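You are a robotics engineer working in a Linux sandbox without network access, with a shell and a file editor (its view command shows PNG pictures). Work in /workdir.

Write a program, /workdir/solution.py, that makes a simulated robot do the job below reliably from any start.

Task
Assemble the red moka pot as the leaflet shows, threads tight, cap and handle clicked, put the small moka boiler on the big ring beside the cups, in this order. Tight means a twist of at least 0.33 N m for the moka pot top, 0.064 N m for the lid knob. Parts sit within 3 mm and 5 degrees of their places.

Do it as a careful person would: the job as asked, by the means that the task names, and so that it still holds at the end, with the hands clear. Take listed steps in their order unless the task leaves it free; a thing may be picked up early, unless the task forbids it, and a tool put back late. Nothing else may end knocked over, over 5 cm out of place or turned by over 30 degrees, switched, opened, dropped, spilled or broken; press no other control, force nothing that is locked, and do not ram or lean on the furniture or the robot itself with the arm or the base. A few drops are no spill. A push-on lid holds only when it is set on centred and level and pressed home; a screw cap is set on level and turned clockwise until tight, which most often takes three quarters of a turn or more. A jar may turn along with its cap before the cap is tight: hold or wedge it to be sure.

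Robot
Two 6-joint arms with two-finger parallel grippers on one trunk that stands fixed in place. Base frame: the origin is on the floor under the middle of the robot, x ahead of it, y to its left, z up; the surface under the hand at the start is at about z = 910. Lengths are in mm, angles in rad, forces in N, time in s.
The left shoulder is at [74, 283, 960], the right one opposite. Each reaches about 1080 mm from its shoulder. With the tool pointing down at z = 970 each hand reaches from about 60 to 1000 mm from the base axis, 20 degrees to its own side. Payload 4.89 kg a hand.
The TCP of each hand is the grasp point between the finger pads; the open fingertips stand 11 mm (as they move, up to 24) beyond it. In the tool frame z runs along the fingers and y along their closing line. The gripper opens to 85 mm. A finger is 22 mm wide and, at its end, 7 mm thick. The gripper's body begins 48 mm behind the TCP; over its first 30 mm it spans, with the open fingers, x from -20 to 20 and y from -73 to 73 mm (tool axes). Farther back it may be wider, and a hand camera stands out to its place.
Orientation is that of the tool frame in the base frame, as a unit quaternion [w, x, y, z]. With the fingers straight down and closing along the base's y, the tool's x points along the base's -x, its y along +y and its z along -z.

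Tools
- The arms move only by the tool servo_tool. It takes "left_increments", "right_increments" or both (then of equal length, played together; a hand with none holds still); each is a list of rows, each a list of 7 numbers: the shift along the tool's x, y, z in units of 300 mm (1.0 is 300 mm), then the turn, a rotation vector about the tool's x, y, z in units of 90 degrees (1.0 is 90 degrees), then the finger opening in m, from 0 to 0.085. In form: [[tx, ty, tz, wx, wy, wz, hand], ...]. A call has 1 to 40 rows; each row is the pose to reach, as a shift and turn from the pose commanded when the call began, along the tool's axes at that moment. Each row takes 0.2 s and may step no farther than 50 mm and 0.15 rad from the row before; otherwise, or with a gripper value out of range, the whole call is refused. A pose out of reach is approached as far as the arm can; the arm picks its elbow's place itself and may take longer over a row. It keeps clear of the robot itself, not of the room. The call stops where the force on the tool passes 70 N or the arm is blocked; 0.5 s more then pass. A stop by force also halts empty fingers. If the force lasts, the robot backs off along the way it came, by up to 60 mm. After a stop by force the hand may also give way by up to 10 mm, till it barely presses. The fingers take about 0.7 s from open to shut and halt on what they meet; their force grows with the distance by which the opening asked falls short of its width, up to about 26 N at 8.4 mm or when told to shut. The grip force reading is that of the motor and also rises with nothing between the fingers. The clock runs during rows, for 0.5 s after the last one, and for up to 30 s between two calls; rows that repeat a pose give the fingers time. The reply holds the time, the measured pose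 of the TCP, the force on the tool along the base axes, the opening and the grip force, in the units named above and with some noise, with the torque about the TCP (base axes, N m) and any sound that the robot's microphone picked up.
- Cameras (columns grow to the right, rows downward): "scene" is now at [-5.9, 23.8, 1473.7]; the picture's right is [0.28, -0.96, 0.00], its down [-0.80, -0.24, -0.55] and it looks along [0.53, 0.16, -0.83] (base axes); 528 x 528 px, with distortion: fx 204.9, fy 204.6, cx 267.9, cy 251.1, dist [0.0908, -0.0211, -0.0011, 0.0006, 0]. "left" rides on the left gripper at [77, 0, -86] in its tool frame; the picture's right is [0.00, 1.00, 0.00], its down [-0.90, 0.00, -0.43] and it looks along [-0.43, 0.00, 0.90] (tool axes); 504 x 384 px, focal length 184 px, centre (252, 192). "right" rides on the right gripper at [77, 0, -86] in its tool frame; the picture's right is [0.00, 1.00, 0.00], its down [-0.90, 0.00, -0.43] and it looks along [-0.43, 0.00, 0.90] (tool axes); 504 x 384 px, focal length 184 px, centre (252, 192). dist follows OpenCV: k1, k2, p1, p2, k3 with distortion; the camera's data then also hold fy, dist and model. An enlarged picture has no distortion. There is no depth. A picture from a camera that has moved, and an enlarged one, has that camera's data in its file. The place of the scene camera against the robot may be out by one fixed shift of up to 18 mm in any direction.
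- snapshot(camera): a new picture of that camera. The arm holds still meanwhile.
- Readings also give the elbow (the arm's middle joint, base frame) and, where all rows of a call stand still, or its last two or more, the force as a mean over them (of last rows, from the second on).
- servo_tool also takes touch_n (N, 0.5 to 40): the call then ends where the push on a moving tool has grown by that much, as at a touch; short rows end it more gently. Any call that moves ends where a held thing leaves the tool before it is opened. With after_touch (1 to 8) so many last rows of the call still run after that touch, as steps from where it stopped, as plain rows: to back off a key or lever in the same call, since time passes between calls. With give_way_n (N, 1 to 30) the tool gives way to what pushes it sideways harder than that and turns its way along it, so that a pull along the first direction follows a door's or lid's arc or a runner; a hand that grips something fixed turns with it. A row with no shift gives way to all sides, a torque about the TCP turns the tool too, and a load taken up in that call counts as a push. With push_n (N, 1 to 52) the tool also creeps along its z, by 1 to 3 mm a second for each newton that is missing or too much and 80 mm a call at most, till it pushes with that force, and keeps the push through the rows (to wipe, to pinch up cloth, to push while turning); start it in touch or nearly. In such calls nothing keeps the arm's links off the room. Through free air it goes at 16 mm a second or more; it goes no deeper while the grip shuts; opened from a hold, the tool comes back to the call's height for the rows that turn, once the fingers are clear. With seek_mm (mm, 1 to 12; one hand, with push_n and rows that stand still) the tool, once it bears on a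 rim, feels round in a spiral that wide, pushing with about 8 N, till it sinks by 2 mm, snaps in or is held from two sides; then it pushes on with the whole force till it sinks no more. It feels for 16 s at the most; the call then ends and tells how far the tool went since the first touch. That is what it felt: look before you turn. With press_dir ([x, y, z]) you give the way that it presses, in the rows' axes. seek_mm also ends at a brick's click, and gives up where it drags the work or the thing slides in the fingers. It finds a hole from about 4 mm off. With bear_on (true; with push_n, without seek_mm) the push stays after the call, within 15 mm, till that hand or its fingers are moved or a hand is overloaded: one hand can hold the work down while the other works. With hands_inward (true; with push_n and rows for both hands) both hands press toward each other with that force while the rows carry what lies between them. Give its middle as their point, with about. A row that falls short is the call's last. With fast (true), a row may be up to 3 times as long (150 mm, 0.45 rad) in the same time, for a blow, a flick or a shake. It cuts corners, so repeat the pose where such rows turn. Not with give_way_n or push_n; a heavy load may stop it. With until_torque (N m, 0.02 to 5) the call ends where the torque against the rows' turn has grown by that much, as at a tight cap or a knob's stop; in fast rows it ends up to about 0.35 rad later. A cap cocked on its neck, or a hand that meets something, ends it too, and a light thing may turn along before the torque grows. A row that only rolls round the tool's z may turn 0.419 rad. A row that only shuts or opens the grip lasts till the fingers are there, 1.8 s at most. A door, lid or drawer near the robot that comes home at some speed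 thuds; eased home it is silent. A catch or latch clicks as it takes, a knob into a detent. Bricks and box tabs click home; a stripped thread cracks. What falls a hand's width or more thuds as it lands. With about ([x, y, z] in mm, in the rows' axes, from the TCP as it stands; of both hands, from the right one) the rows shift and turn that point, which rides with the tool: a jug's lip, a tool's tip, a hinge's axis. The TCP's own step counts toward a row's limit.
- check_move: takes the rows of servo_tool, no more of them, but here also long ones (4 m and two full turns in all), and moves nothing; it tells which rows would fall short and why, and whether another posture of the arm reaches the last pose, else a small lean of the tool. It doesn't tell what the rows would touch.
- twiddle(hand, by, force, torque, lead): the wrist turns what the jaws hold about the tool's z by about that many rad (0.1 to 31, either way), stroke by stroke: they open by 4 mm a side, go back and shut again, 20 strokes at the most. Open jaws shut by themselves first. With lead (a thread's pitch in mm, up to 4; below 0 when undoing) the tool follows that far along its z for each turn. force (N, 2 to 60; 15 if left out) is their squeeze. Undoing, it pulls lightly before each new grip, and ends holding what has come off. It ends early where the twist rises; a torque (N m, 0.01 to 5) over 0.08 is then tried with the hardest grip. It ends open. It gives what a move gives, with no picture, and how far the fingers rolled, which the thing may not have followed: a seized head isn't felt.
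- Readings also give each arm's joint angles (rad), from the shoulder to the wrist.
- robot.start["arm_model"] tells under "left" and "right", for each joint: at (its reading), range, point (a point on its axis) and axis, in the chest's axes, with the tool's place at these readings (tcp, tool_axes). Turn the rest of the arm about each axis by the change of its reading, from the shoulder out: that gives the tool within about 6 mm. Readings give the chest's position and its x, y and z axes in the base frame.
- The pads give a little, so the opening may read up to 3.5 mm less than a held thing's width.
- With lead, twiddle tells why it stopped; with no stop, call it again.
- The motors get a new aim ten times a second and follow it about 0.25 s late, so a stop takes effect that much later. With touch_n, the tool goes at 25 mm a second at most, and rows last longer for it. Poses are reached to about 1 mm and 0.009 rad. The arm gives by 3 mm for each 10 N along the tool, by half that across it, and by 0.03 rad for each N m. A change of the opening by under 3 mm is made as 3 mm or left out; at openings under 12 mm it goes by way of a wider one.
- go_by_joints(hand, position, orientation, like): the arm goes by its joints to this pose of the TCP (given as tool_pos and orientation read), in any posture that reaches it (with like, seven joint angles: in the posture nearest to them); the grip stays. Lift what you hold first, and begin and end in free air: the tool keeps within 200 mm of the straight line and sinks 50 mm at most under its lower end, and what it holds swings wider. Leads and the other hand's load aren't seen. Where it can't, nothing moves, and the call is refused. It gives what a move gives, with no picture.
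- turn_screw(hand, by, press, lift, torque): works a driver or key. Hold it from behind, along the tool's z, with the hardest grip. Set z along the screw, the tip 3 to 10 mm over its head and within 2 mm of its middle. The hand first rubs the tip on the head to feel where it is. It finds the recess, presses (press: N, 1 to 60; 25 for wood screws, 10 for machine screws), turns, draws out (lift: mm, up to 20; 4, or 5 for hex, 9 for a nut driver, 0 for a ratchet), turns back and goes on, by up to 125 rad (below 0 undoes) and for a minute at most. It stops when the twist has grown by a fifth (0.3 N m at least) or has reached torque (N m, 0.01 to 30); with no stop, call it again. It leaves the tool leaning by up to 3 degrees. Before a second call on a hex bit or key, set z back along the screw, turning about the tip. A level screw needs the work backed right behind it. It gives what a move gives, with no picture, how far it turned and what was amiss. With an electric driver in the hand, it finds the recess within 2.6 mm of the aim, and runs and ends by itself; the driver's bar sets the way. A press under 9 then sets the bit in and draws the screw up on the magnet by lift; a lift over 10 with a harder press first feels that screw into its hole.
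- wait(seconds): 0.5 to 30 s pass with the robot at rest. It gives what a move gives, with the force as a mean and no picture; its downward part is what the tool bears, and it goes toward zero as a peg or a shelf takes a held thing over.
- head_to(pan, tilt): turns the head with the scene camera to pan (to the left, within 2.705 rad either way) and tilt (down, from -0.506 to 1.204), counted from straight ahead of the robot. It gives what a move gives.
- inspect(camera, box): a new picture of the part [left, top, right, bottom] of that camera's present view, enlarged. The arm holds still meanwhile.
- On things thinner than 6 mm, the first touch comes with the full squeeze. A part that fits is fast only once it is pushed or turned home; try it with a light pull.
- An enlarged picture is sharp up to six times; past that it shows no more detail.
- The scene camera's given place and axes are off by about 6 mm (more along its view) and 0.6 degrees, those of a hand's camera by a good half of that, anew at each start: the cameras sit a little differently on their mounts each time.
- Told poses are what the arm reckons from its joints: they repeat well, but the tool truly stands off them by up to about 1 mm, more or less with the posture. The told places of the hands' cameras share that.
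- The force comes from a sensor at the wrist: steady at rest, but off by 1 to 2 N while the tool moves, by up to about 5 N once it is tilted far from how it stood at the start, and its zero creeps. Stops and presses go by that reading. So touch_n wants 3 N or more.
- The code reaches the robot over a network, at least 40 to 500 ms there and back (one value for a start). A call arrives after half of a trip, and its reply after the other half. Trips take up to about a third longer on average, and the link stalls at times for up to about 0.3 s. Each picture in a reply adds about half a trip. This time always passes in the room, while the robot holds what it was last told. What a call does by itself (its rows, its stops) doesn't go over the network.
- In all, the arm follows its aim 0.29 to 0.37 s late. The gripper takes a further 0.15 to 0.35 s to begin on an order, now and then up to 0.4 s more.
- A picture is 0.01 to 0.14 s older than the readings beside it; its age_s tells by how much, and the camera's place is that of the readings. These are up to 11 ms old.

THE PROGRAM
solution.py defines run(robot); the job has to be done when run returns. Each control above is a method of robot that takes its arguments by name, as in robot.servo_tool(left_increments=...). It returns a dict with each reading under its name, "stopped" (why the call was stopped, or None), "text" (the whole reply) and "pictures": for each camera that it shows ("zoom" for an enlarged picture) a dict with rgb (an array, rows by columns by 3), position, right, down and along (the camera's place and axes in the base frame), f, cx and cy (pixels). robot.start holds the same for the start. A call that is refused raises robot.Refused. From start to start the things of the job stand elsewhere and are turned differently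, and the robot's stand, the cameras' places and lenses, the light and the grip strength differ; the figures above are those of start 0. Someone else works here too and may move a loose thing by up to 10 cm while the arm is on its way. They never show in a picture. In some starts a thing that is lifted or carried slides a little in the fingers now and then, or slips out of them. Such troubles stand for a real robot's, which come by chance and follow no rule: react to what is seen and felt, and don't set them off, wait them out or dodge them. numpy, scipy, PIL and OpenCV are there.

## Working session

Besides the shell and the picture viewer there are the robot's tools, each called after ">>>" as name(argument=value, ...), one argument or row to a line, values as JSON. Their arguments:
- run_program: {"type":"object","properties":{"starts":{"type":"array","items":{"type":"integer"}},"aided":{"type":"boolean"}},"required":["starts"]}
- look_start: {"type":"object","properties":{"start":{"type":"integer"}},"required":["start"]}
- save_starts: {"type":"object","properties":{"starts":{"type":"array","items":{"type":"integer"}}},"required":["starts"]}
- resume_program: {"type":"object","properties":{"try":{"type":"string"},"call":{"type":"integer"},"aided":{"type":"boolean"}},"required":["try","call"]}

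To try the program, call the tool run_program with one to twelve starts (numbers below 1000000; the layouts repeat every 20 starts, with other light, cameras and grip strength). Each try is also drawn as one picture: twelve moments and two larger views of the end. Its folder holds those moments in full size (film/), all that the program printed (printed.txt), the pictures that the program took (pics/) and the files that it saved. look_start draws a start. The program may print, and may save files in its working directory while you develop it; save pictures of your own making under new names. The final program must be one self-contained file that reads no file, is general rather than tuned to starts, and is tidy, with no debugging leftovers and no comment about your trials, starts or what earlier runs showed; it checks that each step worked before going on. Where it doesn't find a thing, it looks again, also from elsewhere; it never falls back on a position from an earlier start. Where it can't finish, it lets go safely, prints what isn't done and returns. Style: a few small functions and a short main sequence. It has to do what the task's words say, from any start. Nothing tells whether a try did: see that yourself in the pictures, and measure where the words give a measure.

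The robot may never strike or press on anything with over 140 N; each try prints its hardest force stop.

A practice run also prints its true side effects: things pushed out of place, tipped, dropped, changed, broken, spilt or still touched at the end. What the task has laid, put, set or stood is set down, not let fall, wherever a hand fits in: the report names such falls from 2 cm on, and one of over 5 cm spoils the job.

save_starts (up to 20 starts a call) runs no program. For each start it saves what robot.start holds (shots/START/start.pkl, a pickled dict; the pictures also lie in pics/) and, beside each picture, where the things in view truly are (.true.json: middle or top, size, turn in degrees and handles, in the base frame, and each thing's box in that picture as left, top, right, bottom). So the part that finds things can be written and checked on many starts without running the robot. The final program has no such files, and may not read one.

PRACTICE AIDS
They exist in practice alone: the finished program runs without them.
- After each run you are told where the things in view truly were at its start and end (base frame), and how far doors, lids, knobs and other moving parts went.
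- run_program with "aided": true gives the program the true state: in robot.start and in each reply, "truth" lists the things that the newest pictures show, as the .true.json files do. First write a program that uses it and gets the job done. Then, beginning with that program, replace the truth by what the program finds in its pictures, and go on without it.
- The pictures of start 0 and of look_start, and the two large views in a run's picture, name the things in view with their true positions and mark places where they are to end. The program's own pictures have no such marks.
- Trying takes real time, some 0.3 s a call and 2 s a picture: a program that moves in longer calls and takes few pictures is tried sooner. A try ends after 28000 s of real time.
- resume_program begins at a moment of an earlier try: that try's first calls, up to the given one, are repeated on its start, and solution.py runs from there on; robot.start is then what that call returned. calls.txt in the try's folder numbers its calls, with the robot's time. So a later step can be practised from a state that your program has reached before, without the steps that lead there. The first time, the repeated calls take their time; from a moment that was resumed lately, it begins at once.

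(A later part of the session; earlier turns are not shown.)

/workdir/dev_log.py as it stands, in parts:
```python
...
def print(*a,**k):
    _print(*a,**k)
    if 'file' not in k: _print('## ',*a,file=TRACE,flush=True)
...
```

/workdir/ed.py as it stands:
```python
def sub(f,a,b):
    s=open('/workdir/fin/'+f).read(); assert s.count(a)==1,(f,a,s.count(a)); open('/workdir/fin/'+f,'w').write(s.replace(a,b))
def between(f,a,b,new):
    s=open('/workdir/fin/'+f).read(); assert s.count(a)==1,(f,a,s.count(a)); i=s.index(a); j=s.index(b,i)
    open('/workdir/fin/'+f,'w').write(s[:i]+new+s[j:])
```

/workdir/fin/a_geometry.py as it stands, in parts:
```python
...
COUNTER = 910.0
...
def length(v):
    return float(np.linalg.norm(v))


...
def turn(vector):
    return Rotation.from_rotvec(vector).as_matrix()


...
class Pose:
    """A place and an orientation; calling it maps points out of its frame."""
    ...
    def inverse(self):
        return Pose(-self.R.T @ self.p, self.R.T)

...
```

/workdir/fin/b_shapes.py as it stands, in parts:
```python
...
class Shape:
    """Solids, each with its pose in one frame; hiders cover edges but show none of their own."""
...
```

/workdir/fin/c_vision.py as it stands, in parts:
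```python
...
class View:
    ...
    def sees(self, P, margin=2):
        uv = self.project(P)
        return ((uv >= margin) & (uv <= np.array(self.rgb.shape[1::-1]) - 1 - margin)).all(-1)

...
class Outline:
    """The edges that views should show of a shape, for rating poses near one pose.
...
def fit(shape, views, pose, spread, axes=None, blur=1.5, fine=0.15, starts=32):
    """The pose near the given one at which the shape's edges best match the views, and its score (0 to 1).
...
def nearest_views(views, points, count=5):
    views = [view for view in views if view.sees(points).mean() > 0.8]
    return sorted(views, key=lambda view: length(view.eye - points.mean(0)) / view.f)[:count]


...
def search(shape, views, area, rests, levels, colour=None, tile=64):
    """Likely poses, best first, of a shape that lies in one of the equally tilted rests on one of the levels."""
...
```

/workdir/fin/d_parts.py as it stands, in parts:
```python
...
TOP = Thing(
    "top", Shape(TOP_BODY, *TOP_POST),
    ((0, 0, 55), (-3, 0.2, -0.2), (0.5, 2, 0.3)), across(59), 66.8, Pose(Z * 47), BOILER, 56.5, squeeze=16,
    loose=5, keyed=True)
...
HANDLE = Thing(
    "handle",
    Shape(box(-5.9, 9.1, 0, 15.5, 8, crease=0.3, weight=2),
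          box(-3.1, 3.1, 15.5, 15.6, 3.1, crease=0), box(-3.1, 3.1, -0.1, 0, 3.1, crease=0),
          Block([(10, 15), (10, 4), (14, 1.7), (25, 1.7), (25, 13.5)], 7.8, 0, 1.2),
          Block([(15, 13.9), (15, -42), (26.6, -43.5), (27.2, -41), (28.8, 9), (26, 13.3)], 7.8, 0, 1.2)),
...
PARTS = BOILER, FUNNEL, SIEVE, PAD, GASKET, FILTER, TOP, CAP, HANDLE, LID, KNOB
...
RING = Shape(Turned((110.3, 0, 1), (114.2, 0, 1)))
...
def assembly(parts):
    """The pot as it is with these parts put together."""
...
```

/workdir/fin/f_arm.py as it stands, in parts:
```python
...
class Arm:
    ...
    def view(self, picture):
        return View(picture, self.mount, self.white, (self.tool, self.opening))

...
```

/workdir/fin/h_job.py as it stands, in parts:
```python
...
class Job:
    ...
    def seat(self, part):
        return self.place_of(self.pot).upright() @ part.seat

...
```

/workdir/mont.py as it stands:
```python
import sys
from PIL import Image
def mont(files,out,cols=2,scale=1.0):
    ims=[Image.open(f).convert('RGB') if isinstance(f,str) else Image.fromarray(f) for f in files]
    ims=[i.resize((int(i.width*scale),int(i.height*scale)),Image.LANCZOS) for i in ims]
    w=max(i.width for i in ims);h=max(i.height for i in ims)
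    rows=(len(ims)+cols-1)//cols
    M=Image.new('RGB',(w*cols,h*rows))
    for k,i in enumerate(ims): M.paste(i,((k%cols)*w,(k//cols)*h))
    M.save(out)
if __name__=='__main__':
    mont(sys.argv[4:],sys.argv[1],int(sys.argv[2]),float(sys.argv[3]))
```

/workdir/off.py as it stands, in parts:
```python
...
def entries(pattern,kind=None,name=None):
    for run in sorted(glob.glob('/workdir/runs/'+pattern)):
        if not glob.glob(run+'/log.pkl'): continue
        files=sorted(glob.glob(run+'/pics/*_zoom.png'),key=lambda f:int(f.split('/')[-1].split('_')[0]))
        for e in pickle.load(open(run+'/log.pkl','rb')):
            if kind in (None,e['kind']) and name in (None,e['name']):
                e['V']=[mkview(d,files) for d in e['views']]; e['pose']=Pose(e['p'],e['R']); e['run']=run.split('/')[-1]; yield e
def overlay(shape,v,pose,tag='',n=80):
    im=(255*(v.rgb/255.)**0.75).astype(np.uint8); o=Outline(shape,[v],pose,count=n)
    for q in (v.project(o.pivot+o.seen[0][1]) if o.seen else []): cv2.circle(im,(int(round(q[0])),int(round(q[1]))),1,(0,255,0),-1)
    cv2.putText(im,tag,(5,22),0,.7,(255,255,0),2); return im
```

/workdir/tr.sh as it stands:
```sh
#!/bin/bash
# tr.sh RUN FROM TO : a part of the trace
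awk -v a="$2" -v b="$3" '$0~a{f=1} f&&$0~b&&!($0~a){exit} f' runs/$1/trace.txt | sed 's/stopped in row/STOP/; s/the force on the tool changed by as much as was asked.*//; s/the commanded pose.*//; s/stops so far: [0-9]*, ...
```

```bash
cd /workdir && W=200 ./tr.sh 040_start11 "> carry" "abort" | grep "#" | head -24;  W=200 ./tr.sh 040_start13 "> carry" "> look_for" | grep -v inspect; grep "find" runs/040_start14/trace.txt | head -15 | cut -c1-150
```

```text
  # > carry real 1522 cpu 202
  # > take pot  right  real 1522 cpu 202
  # fit_anyhow pot 0.27 at [531.7  50.4 909.5] d [-1.6 -0.7 -0.1] rot [ 0.3  0.  -0. ] tilt 0.3 yaw -179 true [534.0, 53.0] foot 910.0 tilt 0 yaw 132.0
  # fit_anyhow pot 0.39 at [531.   50.8 909.7] d [-0.7  0.4  0.2] rot [0.1 0.3 1.7] tilt 0.6 yaw 140 true [534.0, 53.0] foot 910.0 tilt 0 yaw 132.0
  # fit_anyhow pot 0.27 at [531.7  50.5 909.5] d [-1.5 -0.6 -0.1] rot [ 0.4  0.  -0. ] tilt 0.4 yaw -179 true [534.0, 53.0] foot 910.0 tilt 0 yaw 132.0
  # fit_anyhow pot 0.39 at [531.   50.8 909.7] d [-0.8  0.3  0.2] rot [0.1 0.3 1.7] tilt 0.6 yaw 140 true [534.0, 53.0] foot 910.0 tilt 0 yaw 132.0
  # fit_anyhow pot 0.30 at [531.8  50.6 909.5] d [-0.  -0.1 -0. ] rot [-0.1  0.   0. ] tilt 0.4 yaw 155 true [534.0, 53.0] foot 910.0 tilt 0 yaw 132.0
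  # fit_anyhow pot 0.39 at [531.   50.9 909.7] d [-0.8  0.3  0.2] rot [ 0.   0.3 -2.1] tilt 0.6 yaw 140 true [534.0, 53.0] foot 910.0 tilt 0 yaw 132.0
  # locate pot 0.38 at [531.   50.8 909.8] d [ 0.1 -0.   0.1] rot [-0.  0.  0.] tilt 0.6 yaw 140 true [534.0, 53.0] foot 910.0 tilt 0 yaw 132.0
  # locate pot 0.38 at [531.1  50.8 909.8] d [ 0.  0. -0.] rot [ 0. -0.  0.] tilt 0.6 yaw 140 true [534.0, 53.0] foot 910.0 tilt 0 yaw 132.0
  # check_hold pot 0.34 at [532.2  49.8 924.5] d [-1.6  0.  -0.4] rot [-0.4 -0.7 -0.7] tilt 0.5 yaw 141 true [533.0, 52.0] foot 925.0 tilt 0 yaw 132.0
  # check_hold pot 0.35 at [532.2  49.8 924.5] d [-1.6  0.1 -0.3] rot [-0.4 -0.7 -0.7] tilt 0.5 yaw 141 true [533.0, 52.0] foot 925.0 tilt 0 yaw 132.0
  # > set_down right  real 1567 cpu 223
  # check_hold pot 0.34 at [ 793.6 -247.5  930.5] d [0.3 0.2 0.2] rot [ 0.   0.1 -0.4] tilt 0.3 yaw 135 true [796.0, -245.0] foot 930.0 tilt 1 yaw 126.0
  # check_hold pot 0.34 at [ 793.6 -247.5  930.5] d [0.2 0.2 0.2] rot [ 0.   0.1 -0.4] tilt 0.3 yaw 135 true [796.0, -245.0] foot 930.0 tilt 1 yaw 126.0
  # release pot foot [ 793.8 -246.9  911.5] tilt 0.3
  # fit_anyhow pot 0.39 at [ 793.8 -247.1  911.7] d [-0.  -0.2  0.2] rot [-0.1 -0.   0. ] tilt 0.2 yaw 135 true [796.0, -244.0] foot 912.0 tilt 0 yaw 125.0
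  # fit_anyhow pot 0.26 at [ 795.3 -247.4  911.5] d [ 1.5 -0.3 -0.2] rot [-0.1 -0.6 -0.3] tilt 0.4 yaw -154 true [796.0, -244.0] foot 912.0 tilt 0 yaw 125.0
  # fit_anyhow pot 0.39 at [ 793.7 -247.1  911.7] d [-0.1 -0.1  0.2] rot [-0.1  0.   0. ] tilt 0.2 yaw 135 true [796.0, -244.0] foot 912.0 tilt 0 yaw 125.0
  # fit_anyhow pot 0.26 at [ 795.4 -247.3  911.4] d [ 1.7 -0.2 -0.3] rot [-0.1 -0.6  2.6] tilt 0.5 yaw -151 true [796.0, -244.0] foot 912.0 tilt 0 yaw 125.0
  # fit_anyhow pot 0.29 at [ 794.4 -247.5  911.6] d [ 0.5 -0.7 -0.1] rot [-0.3 -0.2  0. ] tilt 0.1 yaw -162 true [796.0, -244.0] foot 912.0 tilt 0 yaw 125.0
  # fit_anyhow pot 0.29 at [ 794.7 -247.4  911.6] d [ 0.4  0.  -0.1] rot [ 0.  -0.1 -6.7] tilt 0.2 yaw -163 true [796.0, -244.0] foot 912.0 tilt 0 yaw 125.0
##  Trouble: the pot is not where it was seen
  # > carry real 1611 cpu 237
  # > carry real 1359 cpu 185
  # > take pot  right  real 1360 cpu 185
566 836.5 l 15  [421.2, 560.0, 1301.3] F [0.8, -0.8, -2.4] T [0.08, 0.1, -0.04] g 34.4 0.0 J6 -0.723 
567 842.3 r 25  [685.9, 38.9, 1063.4] F [1.2, -0.6, -0.9] T [0.07, 0.18, 0.0] g 79.5 0.1 J6 0.459 
569 843.5 r 2  [685.8, 38.6, 1079.0] F [-0.1, -0.4, -1.3] T [0.05, 0.02, 0.0] g 79.5 0.1 J6 0.457 
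570 845.5 r 7  [626.2, 118.6, 1098.6] F [0.6, -0.1, -0.6] T [0.01, 0.11, 0.02] g 79.5 0.1 J6 0.579 
  # fit_anyhow pot 0.39 at [616.2 121.4 909.1] d [-0.9  1.9 -1. ] rot [0.7 0.4 0. ] tilt 1.0 yaw 178 true [616.0, 118.0] foot 910.0 tilt 0 yaw -54.0
  # fit_anyhow pot 0.44 at [616.6 118.7 909.4] d [ 0.4 -2.7  0.2] rot [-1.  -0.1 -1.3] tilt 0.3 yaw 177 true [616.0, 118.0] foot 910.0 tilt 0 yaw -54.0
  # fit_anyhow pot 0.38 at [616.3 121.5 909.1] d [-0.9  1.9 -1. ] rot [0.7 0.4 0. ] tilt 1.0 yaw 178 true [616.0, 118.0] foot 910.0 tilt 0 yaw -54.0
  # fit_anyhow pot 0.44 at [616.7 118.7 909.4] d [ 0.4 -2.7  0.2] rot [-1.  -0.2 -1.3] tilt 0.3 yaw 177 true [616.0, 118.0] foot 910.0 tilt 0 yaw -54.0
  # fit_anyhow pot 0.44 at [616.6 118.6 909.4] d [0.2 0.1 0. ] rot [ 0.  -0.1  0. ] tilt 0.3 yaw 177 true [616.0, 118.0] foot 910.0 tilt 0 yaw -54.0
  # fit_anyhow pot 0.44 at [616.6 118.7 909.4] d [-0.   0.1 -0. ] rot [0.  0.  0.1] tilt 0.3 yaw 177 true [616.0, 118.0] foot 910.0 tilt 0 yaw -54.0
572 860.0 r 2  [619.0, 111.6, 1116.1] F [-0.1, -0.2, -0.4] T [0.03, 0.01, 0.01] g 79.5 0.0 J6 0.578 
573 861.4 r 4  [629.2, 118.4, 1074.4] F [0.3, 0.4, -1.0] T [-0.03, 0.07, 0.02] g 79.5 0.0 J6 0.607 
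  # locate pot 0.45 at [616.6 118.9 909.2] d [ 0.   0.2 -0.1] rot [ 0. -0. -0.] tilt 0.2 yaw 177 true [616.0, 118.0] foot 910.0 tilt 0 yaw -54.0
  # locate pot 0.45 at [616.6 118.9 909.2] d [ 0. -0.  0.] rot [-0. -0. -0.] tilt 0.2 yaw 177 true [616.0, 118.0] foot 910.0 tilt 0 yaw -54.0
575 867.1 r 2  [627.5, 118.9, 1066.4] F [0.5, -0.5, -0.6] T [0.07, 0.07, 0.0] g 79.5 0.0 J6 0.609 
576 869.1 r 7 touch_n=4 [621.6, 118.6, 1032.9] F [0.5, -0.3, -0.2] T [0.05, 0.08, 0.01] g 79.5 0.0 J6 0.613 
577 870.8 r 5 touch_n=4 [619.9, 119.3, 1025.4] F [0.3, 0.0, -0.2] T [0.0, 0.03, 0.01] g 79.5 0.1 J6 0.616 
578 872.2 r 1  [619.7, 119.0, 1025.4] F [0.1, -1.9, 1.1] T [0.09, 0.05, 0.01] g 67.2 35.0 J6 0.616 
579 873.7 r 4  [619.7, 119.2, 1039.4] F [0.8, -0.3, -5.2] T [0.06, 0.13, 0.01] g 67.2 34.6 J6 0.616 
  # check_hold pot 0.49 at [616.8 118.7 923.8] d [-0.1 -0.4 -0.6] rot [-0.1 -0.2  0.6] tilt 0.1 yaw 176 true [616.0, 118.0] foot 924.0 tilt 0 yaw -54.0
  # check_hold pot 0.49 at [616.8 118.7 923.8] d [-0.  -0.4 -0.6] rot [-0.1 -0.2  0.7] tilt 0.1 yaw 176 true [616.0, 118.0] foot 924.0 tilt 0 yaw -54.0
  # > set_down right  real 1402 cpu 204
581 875.7 r 2  [620.3, 118.4, 1068.6] F [0.3, -0.4, -5.4] T [0.06, 0.06, 0.0] g 67.2 35.3 J6 0.614 
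582 878.0 r 20  [771.3, 13.6, 1069.0] F [-0.3, 0.4, 0.0] T [-0.06, -0.03, 0.0] g 50.4 0.0 J6 1.506 STOP 9 (right hand): the held thing left the tool; 
##  slip pot [769.  17. 953.] REAL
##  Trouble: the thing has slipped out of the fingers
583 879.6 r 5  [757.6, -3.9, 1113.1] F [-0.1, -0.3, 0.0] T [0.05, 0.01, 0.01] g 50.4 0.2 J6 1.491 
  # > carry real 1410 cpu 204
  # find boiler (array([660.4, -46.8, 908.3]), 3) true [661.0, -44.0] foot 910.0 tilt 0 yaw -133.0
  # find funnel (array([725.4, 256.7, 909.5]), 1) true [725.0, 257.0] foot 910.0 tilt 0 yaw 125.0
  # find sieve (array([637.9, 376.1, 908.3]), 2) true [638.0, 376.0] foot 909.5 tilt 0 yaw -163.0
  # find coffee pad (array([ 616. , -180.7,  917.5]), 1) true [616.0, -180.0] foot 917.5 tilt 0 yaw -96.0
  # find gasket (array([543.4, 218.8, 924.9]), 0) true [543.0, 220.0] foot 926.0 tilt 0 yaw -93.0
  # find filter disc (array([537.9, 118.9, 924.2]), 1) true [538.0, 120.0] foot 925.5 tilt 0 yaw -93.0
  # find top (array([533.3, -79.5, 909.1]), 0) true [537.0, -81.0] foot 909.5 tilt 0 yaw -37.0
  # find cap (array([ 532.2, -189.3,  918.5]), 2) true [533.0, -188.0] foot 918.0 tilt 0 yaw -55.0
  # find handle (array([ 564.1, -252.5,  926.3]), 90) true [550.0, -262.0] foot 896.5 tilt 90 yaw -91.0
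  # find lid (array([ 689.9, -328.3,  916.4]), 1) true [690.0, -327.0] foot 918.0 tilt 0 yaw -35.0
  # find knob (array([ 565.1, -381.9,  916.9]), 3) true [564.0, -381.0] foot 917.5 tilt 0 yaw -169.0
  # find cup (array([803.8, -75.1, 908.9]), 2) 
  # find cup (array([902.1, -92.1, 911.3]), 2) 
  # find took 403
  # find boiler (array([661.5, -46.5, 908.3]), 1) true [661.0, -44.0] foot 910.0 tilt 0 yaw -133.0
```

```bash
cd /workdir && for f in runs/0[34]*/trace.txt; do grep -q "left the tool" $f && { echo "== $f"; grep -B7 "left the tool" $f | grep -v "inspect\|check_hold" | sed 's/stopped in row/STOP/; s/the commanded pose.*//; s/ T \[[^]]*\]//' | cut -c1-150 | tail -14; }; done 2>/dev/null | head -120
```

```text
== runs/035_start0/trace.txt
      err [0.  0.2 0.1] [2. 2. 2.]
60 122.2 l 6 touch_n=4 [509.6, 246.6, 993.6] F [-0.6, -0.7, 0.6] g 66.3 0.1 J6 0.084 
      err [-0.5  0.1 -0.2] [2. 1. 2.]
61 124.1 l 5 touch_n=4 [509.3, 246.5, 985.7] F [-0.1, -0.4, 0.4] g 66.3 0.0 J6 0.084 
      err [-0.2  0.1 -0.3] [2. 1. 2.]
62 125.6 l 1  [509.3, 246.5, 985.8] F [-0.3, -0.8, 0.8] g 53.8 22.7 J6 0.082 
      err [-0.1  0.  -0.3] [2. 1. 2.]
63 127.3 l 4  [509.5, 246.3, 1000.1] F [-0.1, 0.0, -0.7] g 44.5 0.1 J6 0.084 STOP 4 (left hand): the held thing left the tool; 
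== runs/037_start6/trace.txt
65 135.9 l 3  [561.7, 313.1, 1061.8] F [0.1, 0.2, 0.2] g 54.4 30.9 J6 -0.054 
66 137.8 l 5  [554.4, 173.9, 1068.2] F [0.2, 0.7, -0.1] g 54.4 30.5 J6 0.215 
68 140.2 l 6  [550.5, -22.4, 1113.6] F [-0.1, 0.5, 0.0] g 54.4 30.7 J6 0.529 
  # locate boiler 0.63 at [499.7  84.4 910.3] d [-1.1 -0.7  0.5] rot [ 0.3 -0.2  0. ] tilt 0.4 yaw 0 true [498.0, 85.0] foot 910.0 tilt 0 yaw -84.0
  # seat_of boiler 0.61 at [499.4  84.6 910.3] d [-0.3  0.2  0. ] rot [0. 0. 0.] tilt 0.0 yaw 0 true [498.0, 85.0] foot 910.0 tilt 0 yaw -84.0
70 142.3 l 4  [500.2, 84.8, 1079.3] F [0.1, 0.1, 0.3] g 44.5 0.0 J6 0.405 STOP 4 (left hand): the held thing left the tool; 
== runs/037_start7/trace.txt
  # > put_in left filter disc real 414 cpu 110
193 351.8 l 3  [423.3, 204.8, 1022.6] F [0.1, 0.5, -1.3] g 52.3 38.2 J6 0.735 
194 353.8 l 5  [532.8, 123.0, 1056.7] F [0.3, -0.1, -1.8] g 52.3 38.0 J6 0.841 
196 356.4 l 5  [610.2, -10.7, 1059.0] F [-0.1, -0.3, -1.3] g 41.3 0.1 J6 0.995 heard: thud | STOP 5 (left hand): the held thing left the tool; 
== runs/038_start5/trace.txt
97 170.3 l 1  [401.2, 114.9, 942.9] F [1.3, 0.2, 0.8] g 42.8 29.5 J6 0.164 
98 171.8 l 4  [401.4, 115.0, 957.7] F [1.3, 0.2, -0.6] g 42.8 29.7 J6 0.164 
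  # > put_in left sieve  real 375 cpu 135
100 173.4 l 2  [401.3, 114.9, 989.2] F [0.1, 0.4, 0.3] g 42.8 29.5 J6 0.164 
101 174.8 l 7  [410.7, 46.1, 1031.7] F [0.4, 0.5, -0.1] g 33.6 0.0 J6 0.456 STOP 3 (left hand): the held thing left the tool; 
== runs/038_start6/trace.txt
  # locate funnel 0.65 at [562.8 313.6 918.6] d [ 0.1 -0.   0. ] rot [ 0. -0.  0.] tilt 0.2 yaw 0 true [563.0, 314.0] foot 918.0 tilt 0 yaw 90.0
63 134.3 l 2  [562.4, 313.7, 1028.9] F [0.0, 0.1, 0.4] g 66.4 0.1 J6 -0.058 
64 136.5 l 7 touch_n=4 [562.5, 313.4, 994.7] F [-0.2, 0.4, 0.4] g 66.4 0.0 J6 -0.058 
65 138.2 l 4 touch_n=4 [562.9, 313.3, 987.3] F [0.0, 0.3, 0.4] g 66.4 0.0 J6 -0.058 
66 139.8 l 1  [562.9, 313.1, 987.8] F [-0.1, -0.2, 1.5] g 54.4 30.1 J6 -0.058 
67 140.9 l 4  [562.6, 313.4, 999.5] F [-0.1, 0.2, 0.3] g 44.5 0.0 J6 -0.058 STOP 3 (left hand): the held thing left the tool; 
--
182 329.8 l 6  [428.3, 429.6, 1003.3] F [0.0, 0.8, 0.6] g 24.8 0.2 J6 -0.394 
  # locate gasket 0.67 at [429.  409.5 927. ] d [ 0.  -0.   0.1] rot [0.  0.3 0. ] tilt 0.3 yaw 0 true [429.0, 410.0] foot 926.0 tilt 0 yaw -87.0
184 331.7 l 2  [429.5, 430.1, 996.0] F [0.3, 0.7, 0.5] g 24.8 0.1 J6 -0.394 
185 333.9 l 7 touch_n=4 [428.6, 430.0, 961.3] F [0.1, 0.1, 0.3] g 24.8 0.1 J6 -0.394 
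186 335.8 l 5 touch_n=4 [428.8, 429.8, 953.7] F [0.2, 1.1, 0.4] g 24.8 0.0 J6 -0.394 
187 337.2 l 1  [428.9, 429.9, 953.8] F [-0.1, 0.9, 0.3] g 11.5 29.9 J6 -0.4 
188 338.8 l 4  [429.0, 430.1, 968.1] F [0.3, 0.5, 0.3] g 1.6 0.0 J6 -0.4 STOP 4 (left hand): the held thing left the tool; 
== runs/040_start13/trace.txt
578 872.2 r 1  [619.7, 119.0, 1025.4] F [0.1, -1.9, 1.1] g 67.2 35.0 J6 0.616 
579 873.7 r 4  [619.7, 119.2, 1039.4] F [0.8, -0.3, -5.2] g 67.2 34.6 J6 0.616 
  # > set_down right  real 1402 cpu 204
581 875.7 r 2  [620.3, 118.4, 1068.6] F [0.3, -0.4, -5.4] g 67.2 35.3 J6 0.614 
582 878.0 r 20  [771.3, 13.6, 1069.0] F [-0.3, 0.4, 0.0] g 50.4 0.0 J6 1.506 STOP 9 (right hand): the held thing left the tool; 
== runs/040_start16/trace.txt
  # fit_anyhow funnel 0.60 at [468.8 407.8 910.6] d [-0.2 -0.2  0.4] rot [ 0.1  0.3 -0. ] tilt 0.1 yaw -0 true [469.0, 408.0] foot 910.0 tilt 0 yaw 17
61 122.1 l 4  [469.1, 408.2, 1029.2] F [-0.2, -0.3, -0.2] g 66.4 0.0 J6 -0.567 
  # locate funnel 0.56 at [468.8 407.9 910.6] d [-0.   0.1 -0. ] rot [ 0.1  0.  -0. ] tilt 0.1 yaw -0 true [469.0, 408.0] foot 910.0 tilt 0 yaw 178.0
63 123.6 l 2  [469.2, 408.1, 1020.8] F [0.3, -1.0, 0.1] g 66.4 0.1 J6 -0.567 
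64 125.7 l 7 touch_n=4 [469.2, 408.1, 987.4] F [0.2, -0.9, 0.5] g 66.4 0.1 J6 -0.567 
65 127.4 l 5 touch_n=4 [468.6, 408.0, 979.2] F [0.0, -1.1, 0.5] g 66.4 0.2 J6 -0.569 
66 128.7 l 1  [468.6, 408.0, 979.2] F [0.0, -1.1, 0.2] g 44.3 0.1 J6 -0.569 STOP 1 (left hand): the held thing left the tool; 
```

View /workdir/runs/040_start13/film.png

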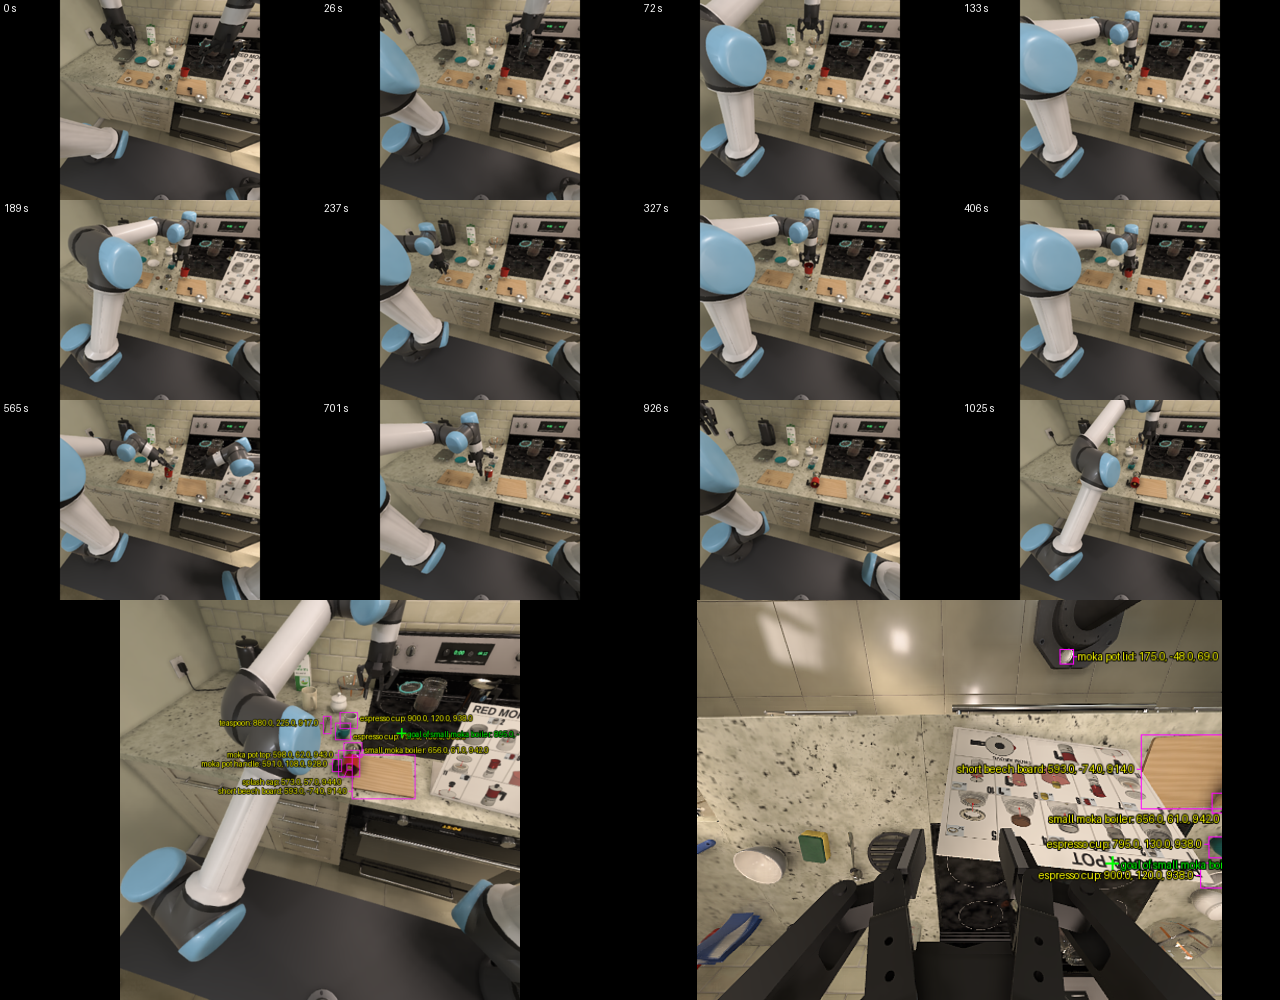

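```bash
cd /workdir && cat > t_ring.py <<'P'
from off import *
ims=[]
for e in entries(sys.argv[1],'survey'):
    V=e['V']; t=e['T'].get('big ring beside the cups'); 
    if not t or len(V)<20: continue
    pose=Pose(t['centre'] if 'centre' in t else t['top']); pose=Pose((*pose.p[:2],912))
    poses = itertools.islice(search(RING, V, ((560, 1050), (-800, 200)), [np.eye(3)], [COUNTER + 2]), 10)
    fits = [fit(RING, nearest_views(V, p(RING.corners)), p, (3, 3, 1, 0, 0, 0), blur=2, fine=0.5, starts=8) for p in poses]
    print(e['run'],pose.p,[(q.p.round(1).tolist(),round(s,2)) for q,s in fits[:3]],[round(v.sees(pose(RING.corners)).mean(),2) for v in V[7:12]])
    if len(ims)<4: ims+=[overlay(RING,v,pose) for v in V[8:12]]
mont(ims,'pics/m.png',4,0.8)
P
python3 t_ring.py '040_start14'; cp pics/m.png pics/m2.png;  python3 t_ring.py '040_start*' | cut -c1-200
```

```text
040_start14 [ 895. -345.  912.] [([851.6, -281.2, 911.9], 0.09), ([628.8, -268.5, 911.4], 0.08), ([958.3, -281.6, 911.5], 0.08)] [np.float64(0.0), np.float64(0.38), np.float64(0.62), np.float64(1.0), np.float64(0.5)]
040_start14 [ 895. -345.  912.] [([851.5, -281.9, 911.9], 0.1), ([629.0, -268.5, 912.3], 0.09), ([959.2, -281.2, 911.4], 0.09)] [np.float64(0.0), np.float64(0.34), np.float64(0.62), np.float64(1.0), np.float64(0.5)]
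040_start10 [ 845. -245.  912.] [([844.7, -246.2, 910.8], 0.74), ([579.0, -394.6, 911.7], 0.08), ([629.2, -183.9, 912.7], 0.07)] [np.float64(0.25), np.float64(0.5), np.float64(1.0), np.float64(1.0), n
040_start11 [ 795. -245.  912.] [([794.5, -246.7, 911.3], 0.74), ([1063.0, -186.4, 913.7], 0.19), ([1070.0, -226.0, 912.0], 0.0)] [np.float64(0.38), np.float64(0.75), np.float64(0.81), np.float64(1.0)
040_start12 [ 795. -245.  912.] [([794.5, -246.1, 911.7], 0.68), ([1008.6, -179.6, 910.9], 0.12), ([748.7, -180.3, 910.8], 0.08)] [np.float64(0.44), np.float64(0.75), np.float64(0.81), np.float64(1.0)
040_start13 [ 895. -145.  912.] [([895.1, -145.5, 911.7], 0.8), ([895.0, -145.5, 911.7], 0.8), ([860.7, -82.0, 912.6], 0.09)] [np.float64(0.22), np.float64(0.38), np.float64(1.0), np.float64(1.0), np.
040_start14 [ 895. -345.  912.] [([851.6, -281.2, 911.9], 0.09), ([628.8, -268.5, 911.4], 0.08), ([958.3, -281.6, 911.5], 0.08)] [np.float64(0.0), np.float64(0.38), np.float64(0.62), np.float64(1.0), 
040_start14 [ 895. -345.  912.] [([851.5, -281.9, 911.9], 0.1), ([629.0, -268.5, 912.3], 0.09), ([959.2, -281.2, 911.4], 0.09)] [np.float64(0.0), np.float64(0.34), np.float64(0.62), np.float64(1.0), n
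040_start15 [ 745. -345.  912.] [([744.3, -344.6, 910.5], 0.77), ([1010.4, -278.3, 911.9], 0.22), ([966.1, -321.6, 912.9], 0.16)] [np.float64(0.0), np.float64(0.69), np.float64(0.44), np.float64(0.75)
040_start16 [ 695. -295.  912.] [([695.1, -294.3, 911.3], 0.78), ([977.5, -250.2, 911.7], 0.19), ([946.6, -222.1, 911.8], 0.15)] [np.float64(0.25), np.float64(0.97), np.float64(0.38), np.float64(0.62)
040_start9 [ 845. -145.  912.] [([845.0, -144.4, 911.0], 0.72), ([594.0, -298.4, 911.6], 0.1), ([577.9, -77.1, 912.1], 0.11)] [np.float64(0.38), np.float64(0.5), np.float64(1.0), np.float64(1.0), np.f
```

View /workdir/pics/m2.png

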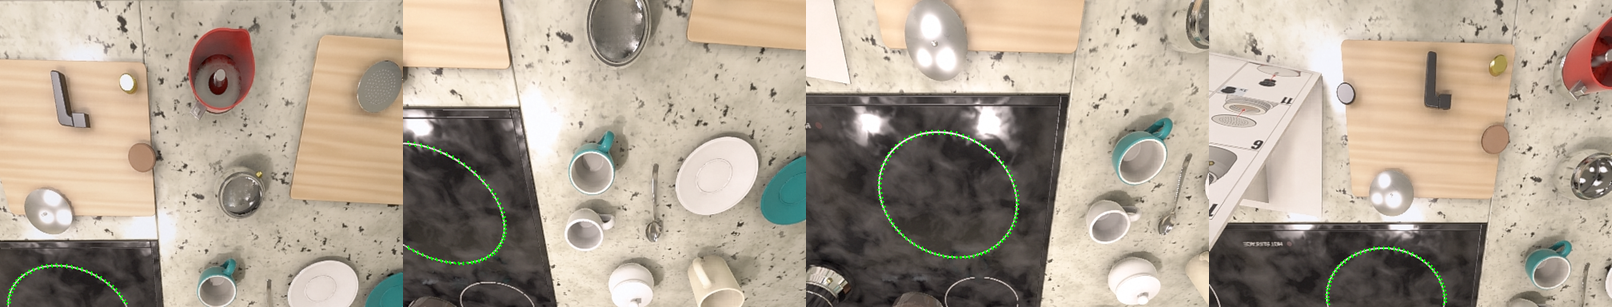

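```bash
cd /workdir && python3 - <<'P'
from ed import *
between('c_vision.py','def nearest_views','def coloured','''def nearest_views(views, points, count=5):
    """The views that show the points largest; a big thing need not show whole."""
    share = 0.8 if np.ptp(points[:, 0]) < 180 else 0.4
    views = [view for view in views if view.sees(points).mean() > share]
    return sorted(views, key=lambda view: length(view.eye - points.mean(0)) / view.f)[:count]


''')
between('g_search.py','def fit_thing','def sightings','''def turned_to_post(shape, views, pose):
    """The pose, turned about its axis to where the views show the top's post."""
    post = Shape(*(solid for solid in shape.solids if isinstance(solid[0], Block)), hiders=shape.hiders)

    def match(at, blur):
        outline = Outline(post, views, at, count=16)
        return outline.score(np.zeros((1, 3)), blur)[0] * outline.total

    for degrees, blur in (range(0, 360, 6), 1.2), (range(-10, 11), 0.4):
        pose = max((pose @ Pose(R=turn(Z * math.radians(k))) for k in degrees), key=lambda at: match(at, blur))
    return pose


def fit_thing(thing, views, pose, spread=3, tilt=0.15, shape=None, **options):
    """fit, for a thing that may be turned any way about its axis."""
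    shape, spreads = shape or thing.shape, (spread, spread, 3, tilt, tilt)
    pose, score = fit(shape, views, pose, (*spreads, 0.1 * (thing is HANDLE)), **options)
    if thing.keyed and thing is not HANDLE:
        turned = fit(shape, views, turned_to_post(shape, views, pose), (*spreads, 0.02), **options)
        return turned if turned[1] > score - 0.02 else (pose, score)
    return pose, score


''')
P
cat > t_yaw.py <<'P'
from off import *
rng=np.random.default_rng(0); errs=[]
for e in entries('0[34][0-9]*','measure_seat','top'):
    if not e['truth'] or e['built']<7: continue
    pot=assembly(PARTS[:e['built']]); p0=e['pose']@TOP.seat.inverse()
    out=[]
    for d in (0.14,rng.uniform(-3,3)):
        q,s=fit_thing(pot,e['V'],Pose(p0.p,turn(Z*(math.radians(e['truth']['yaw'])+d))))
        out.append((round((math.degrees(math.atan2(q.R[1,0],q.R[0,0]))-e['truth']['yaw']+180)%360-180,1),round(s,2)))
    old=(math.degrees(math.atan2(e['R'][1,0],e['R'][0,0]))-e['truth']['yaw']+180)%360-180
    print(e['run'],e['built'],round(old,1),out)
P
export OMP_NUM_THREADS=1 OPENBLAS_NUM_THREADS=1; time python3 t_yaw.py;  python3 t_ring.py '040_start1[456]' | cut -c1-150
```

```text
038_start4 7 0.0 [(0.1, 0.42), (0.1, 0.42)]
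038_start4 7 6.6 [(-0.6, 0.53), (-0.8, 0.54)]
038_start4 8 0.2 [(0.2, 0.48), (0.2, 0.48)]
038_start4 8 0.2 [(0.2, 0.51), (0.2, 0.51)]
038_start4 8 0.2 [(0.3, 0.49), (0.3, 0.49)]
038_start4 9 -1.0 [(-0.1, 0.49), (-0.1, 0.49)]
038_start6 7 -0.7 [(-0.6, 0.51), (-0.6, 0.51)]
038_start8 7 -0.7 [(-0.7, 0.48), (78.9, 0.5)]
038_start8 8 -0.7 [(-0.7, 0.47), (-0.7, 0.47)]
038_start8 9 -1.1 [(-0.0, 0.51), (-0.1, 0.51)]
040_start10 7 0.3 [(0.3, 0.48), (0.3, 0.48)]
040_start10 8 0.2 [(0.2, 0.52), (-170.9, 0.56)]
040_start10 9 -0.8 [(0.0, 0.5), (0.0, 0.5)]
040_start11 7 -3.6 [(-0.9, 0.51), (-0.9, 0.51)]
040_start11 8 -0.2 [(-0.2, 0.49), (-0.2, 0.49)]
040_start11 8 0.1 [(-0.7, 0.46), (7.2, 0.45)]
040_start11 8 -0.3 [(-0.2, 0.52), (-0.2, 0.52)]
040_start11 9 -0.4 [(0.6, 0.47), (0.6, 0.47)]
040_start12 7 -0.3 [(-0.2, 0.43), (-0.2, 0.43)]
040_start12 8 0.0 [(0.1, 0.46), (0.1, 0.46)]
040_start12 9 -0.3 [(0.1, 0.41), (0.0, 0.41)]
040_start13 7 1.0 [(1.0, 0.5), (1.0, 0.5)]
040_start13 8 0.6 [(0.2, 0.49), (0.2, 0.49)]
040_start13 9 -1.1 [(-0.2, 0.46), (-0.2, 0.46)]
040_start15 7 0.4 [(-0.1, 0.52), (-0.1, 0.52)]
040_start15 8 0.1 [(0.3, 0.48), (0.3, 0.48)]
040_start15 8 0.1 [(0.2, 0.5), (0.2, 0.5)]
040_start15 8 0.3 [(0.3, 0.46), (0.3, 0.46)]
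040_start15 8 0.1 [(0.2, 0.47), (0.2, 0.47)]
040_start15 9 -0.4 [(0.4, 0.49), (0.4, 0.48)]
040_start16 7 -0.5 [(-0.4, 0.49), (-0.4, 0.49)]
040_start16 8 -7.8 [(-0.4, 0.48), (-0.4, 0.48)]
040_start16 8 -0.5 [(-0.5, 0.49), (-0.5, 0.49)]
040_start16 9 -0.6 [(-0.0, 0.47), (-0.0, 0.47)]
040_start9 7 -4.7 [(-0.3, 0.48), (-0.7, 0.49)]
040_start9 8 0.0 [(-0.1, 0.48), (-0.1, 0.48)]
040_start14 [ 895. -345.  912.] [([895.4, -346.4, 911.2], 0.81), ([851.6, -280.9, 911.1], 0.11), ([895.4, -346.4, 911.2], 0.82)] [np.float64(0.0), np.
040_start14 [ 895. -345.  912.] [([895.4, -346.5, 911.6], 0.83), ([851.6, -351.1, 912.4], 0.13), ([851.5, -282.4, 911.2], 0.11)] [np.float64(0.0), np.
040_start15 [ 745. -345.  912.] [([744.4, -344.7, 911.0], 0.78), ([1023.9, -303.0, 912.4], 0.18), ([1010.4, -278.3, 911.9], 0.22)] [np.float64(0.0), n
040_start16 [ 695. -295.  912.] [([695.2, -294.2, 911.4], 0.76), ([977.5, -250.2, 911.7], 0.19), ([994.0, -367.3, 912.3], 0.15)] [np.float64(0.25), np
real	2m2.663s
user	2m1.674s
sys	0m1.425s
```

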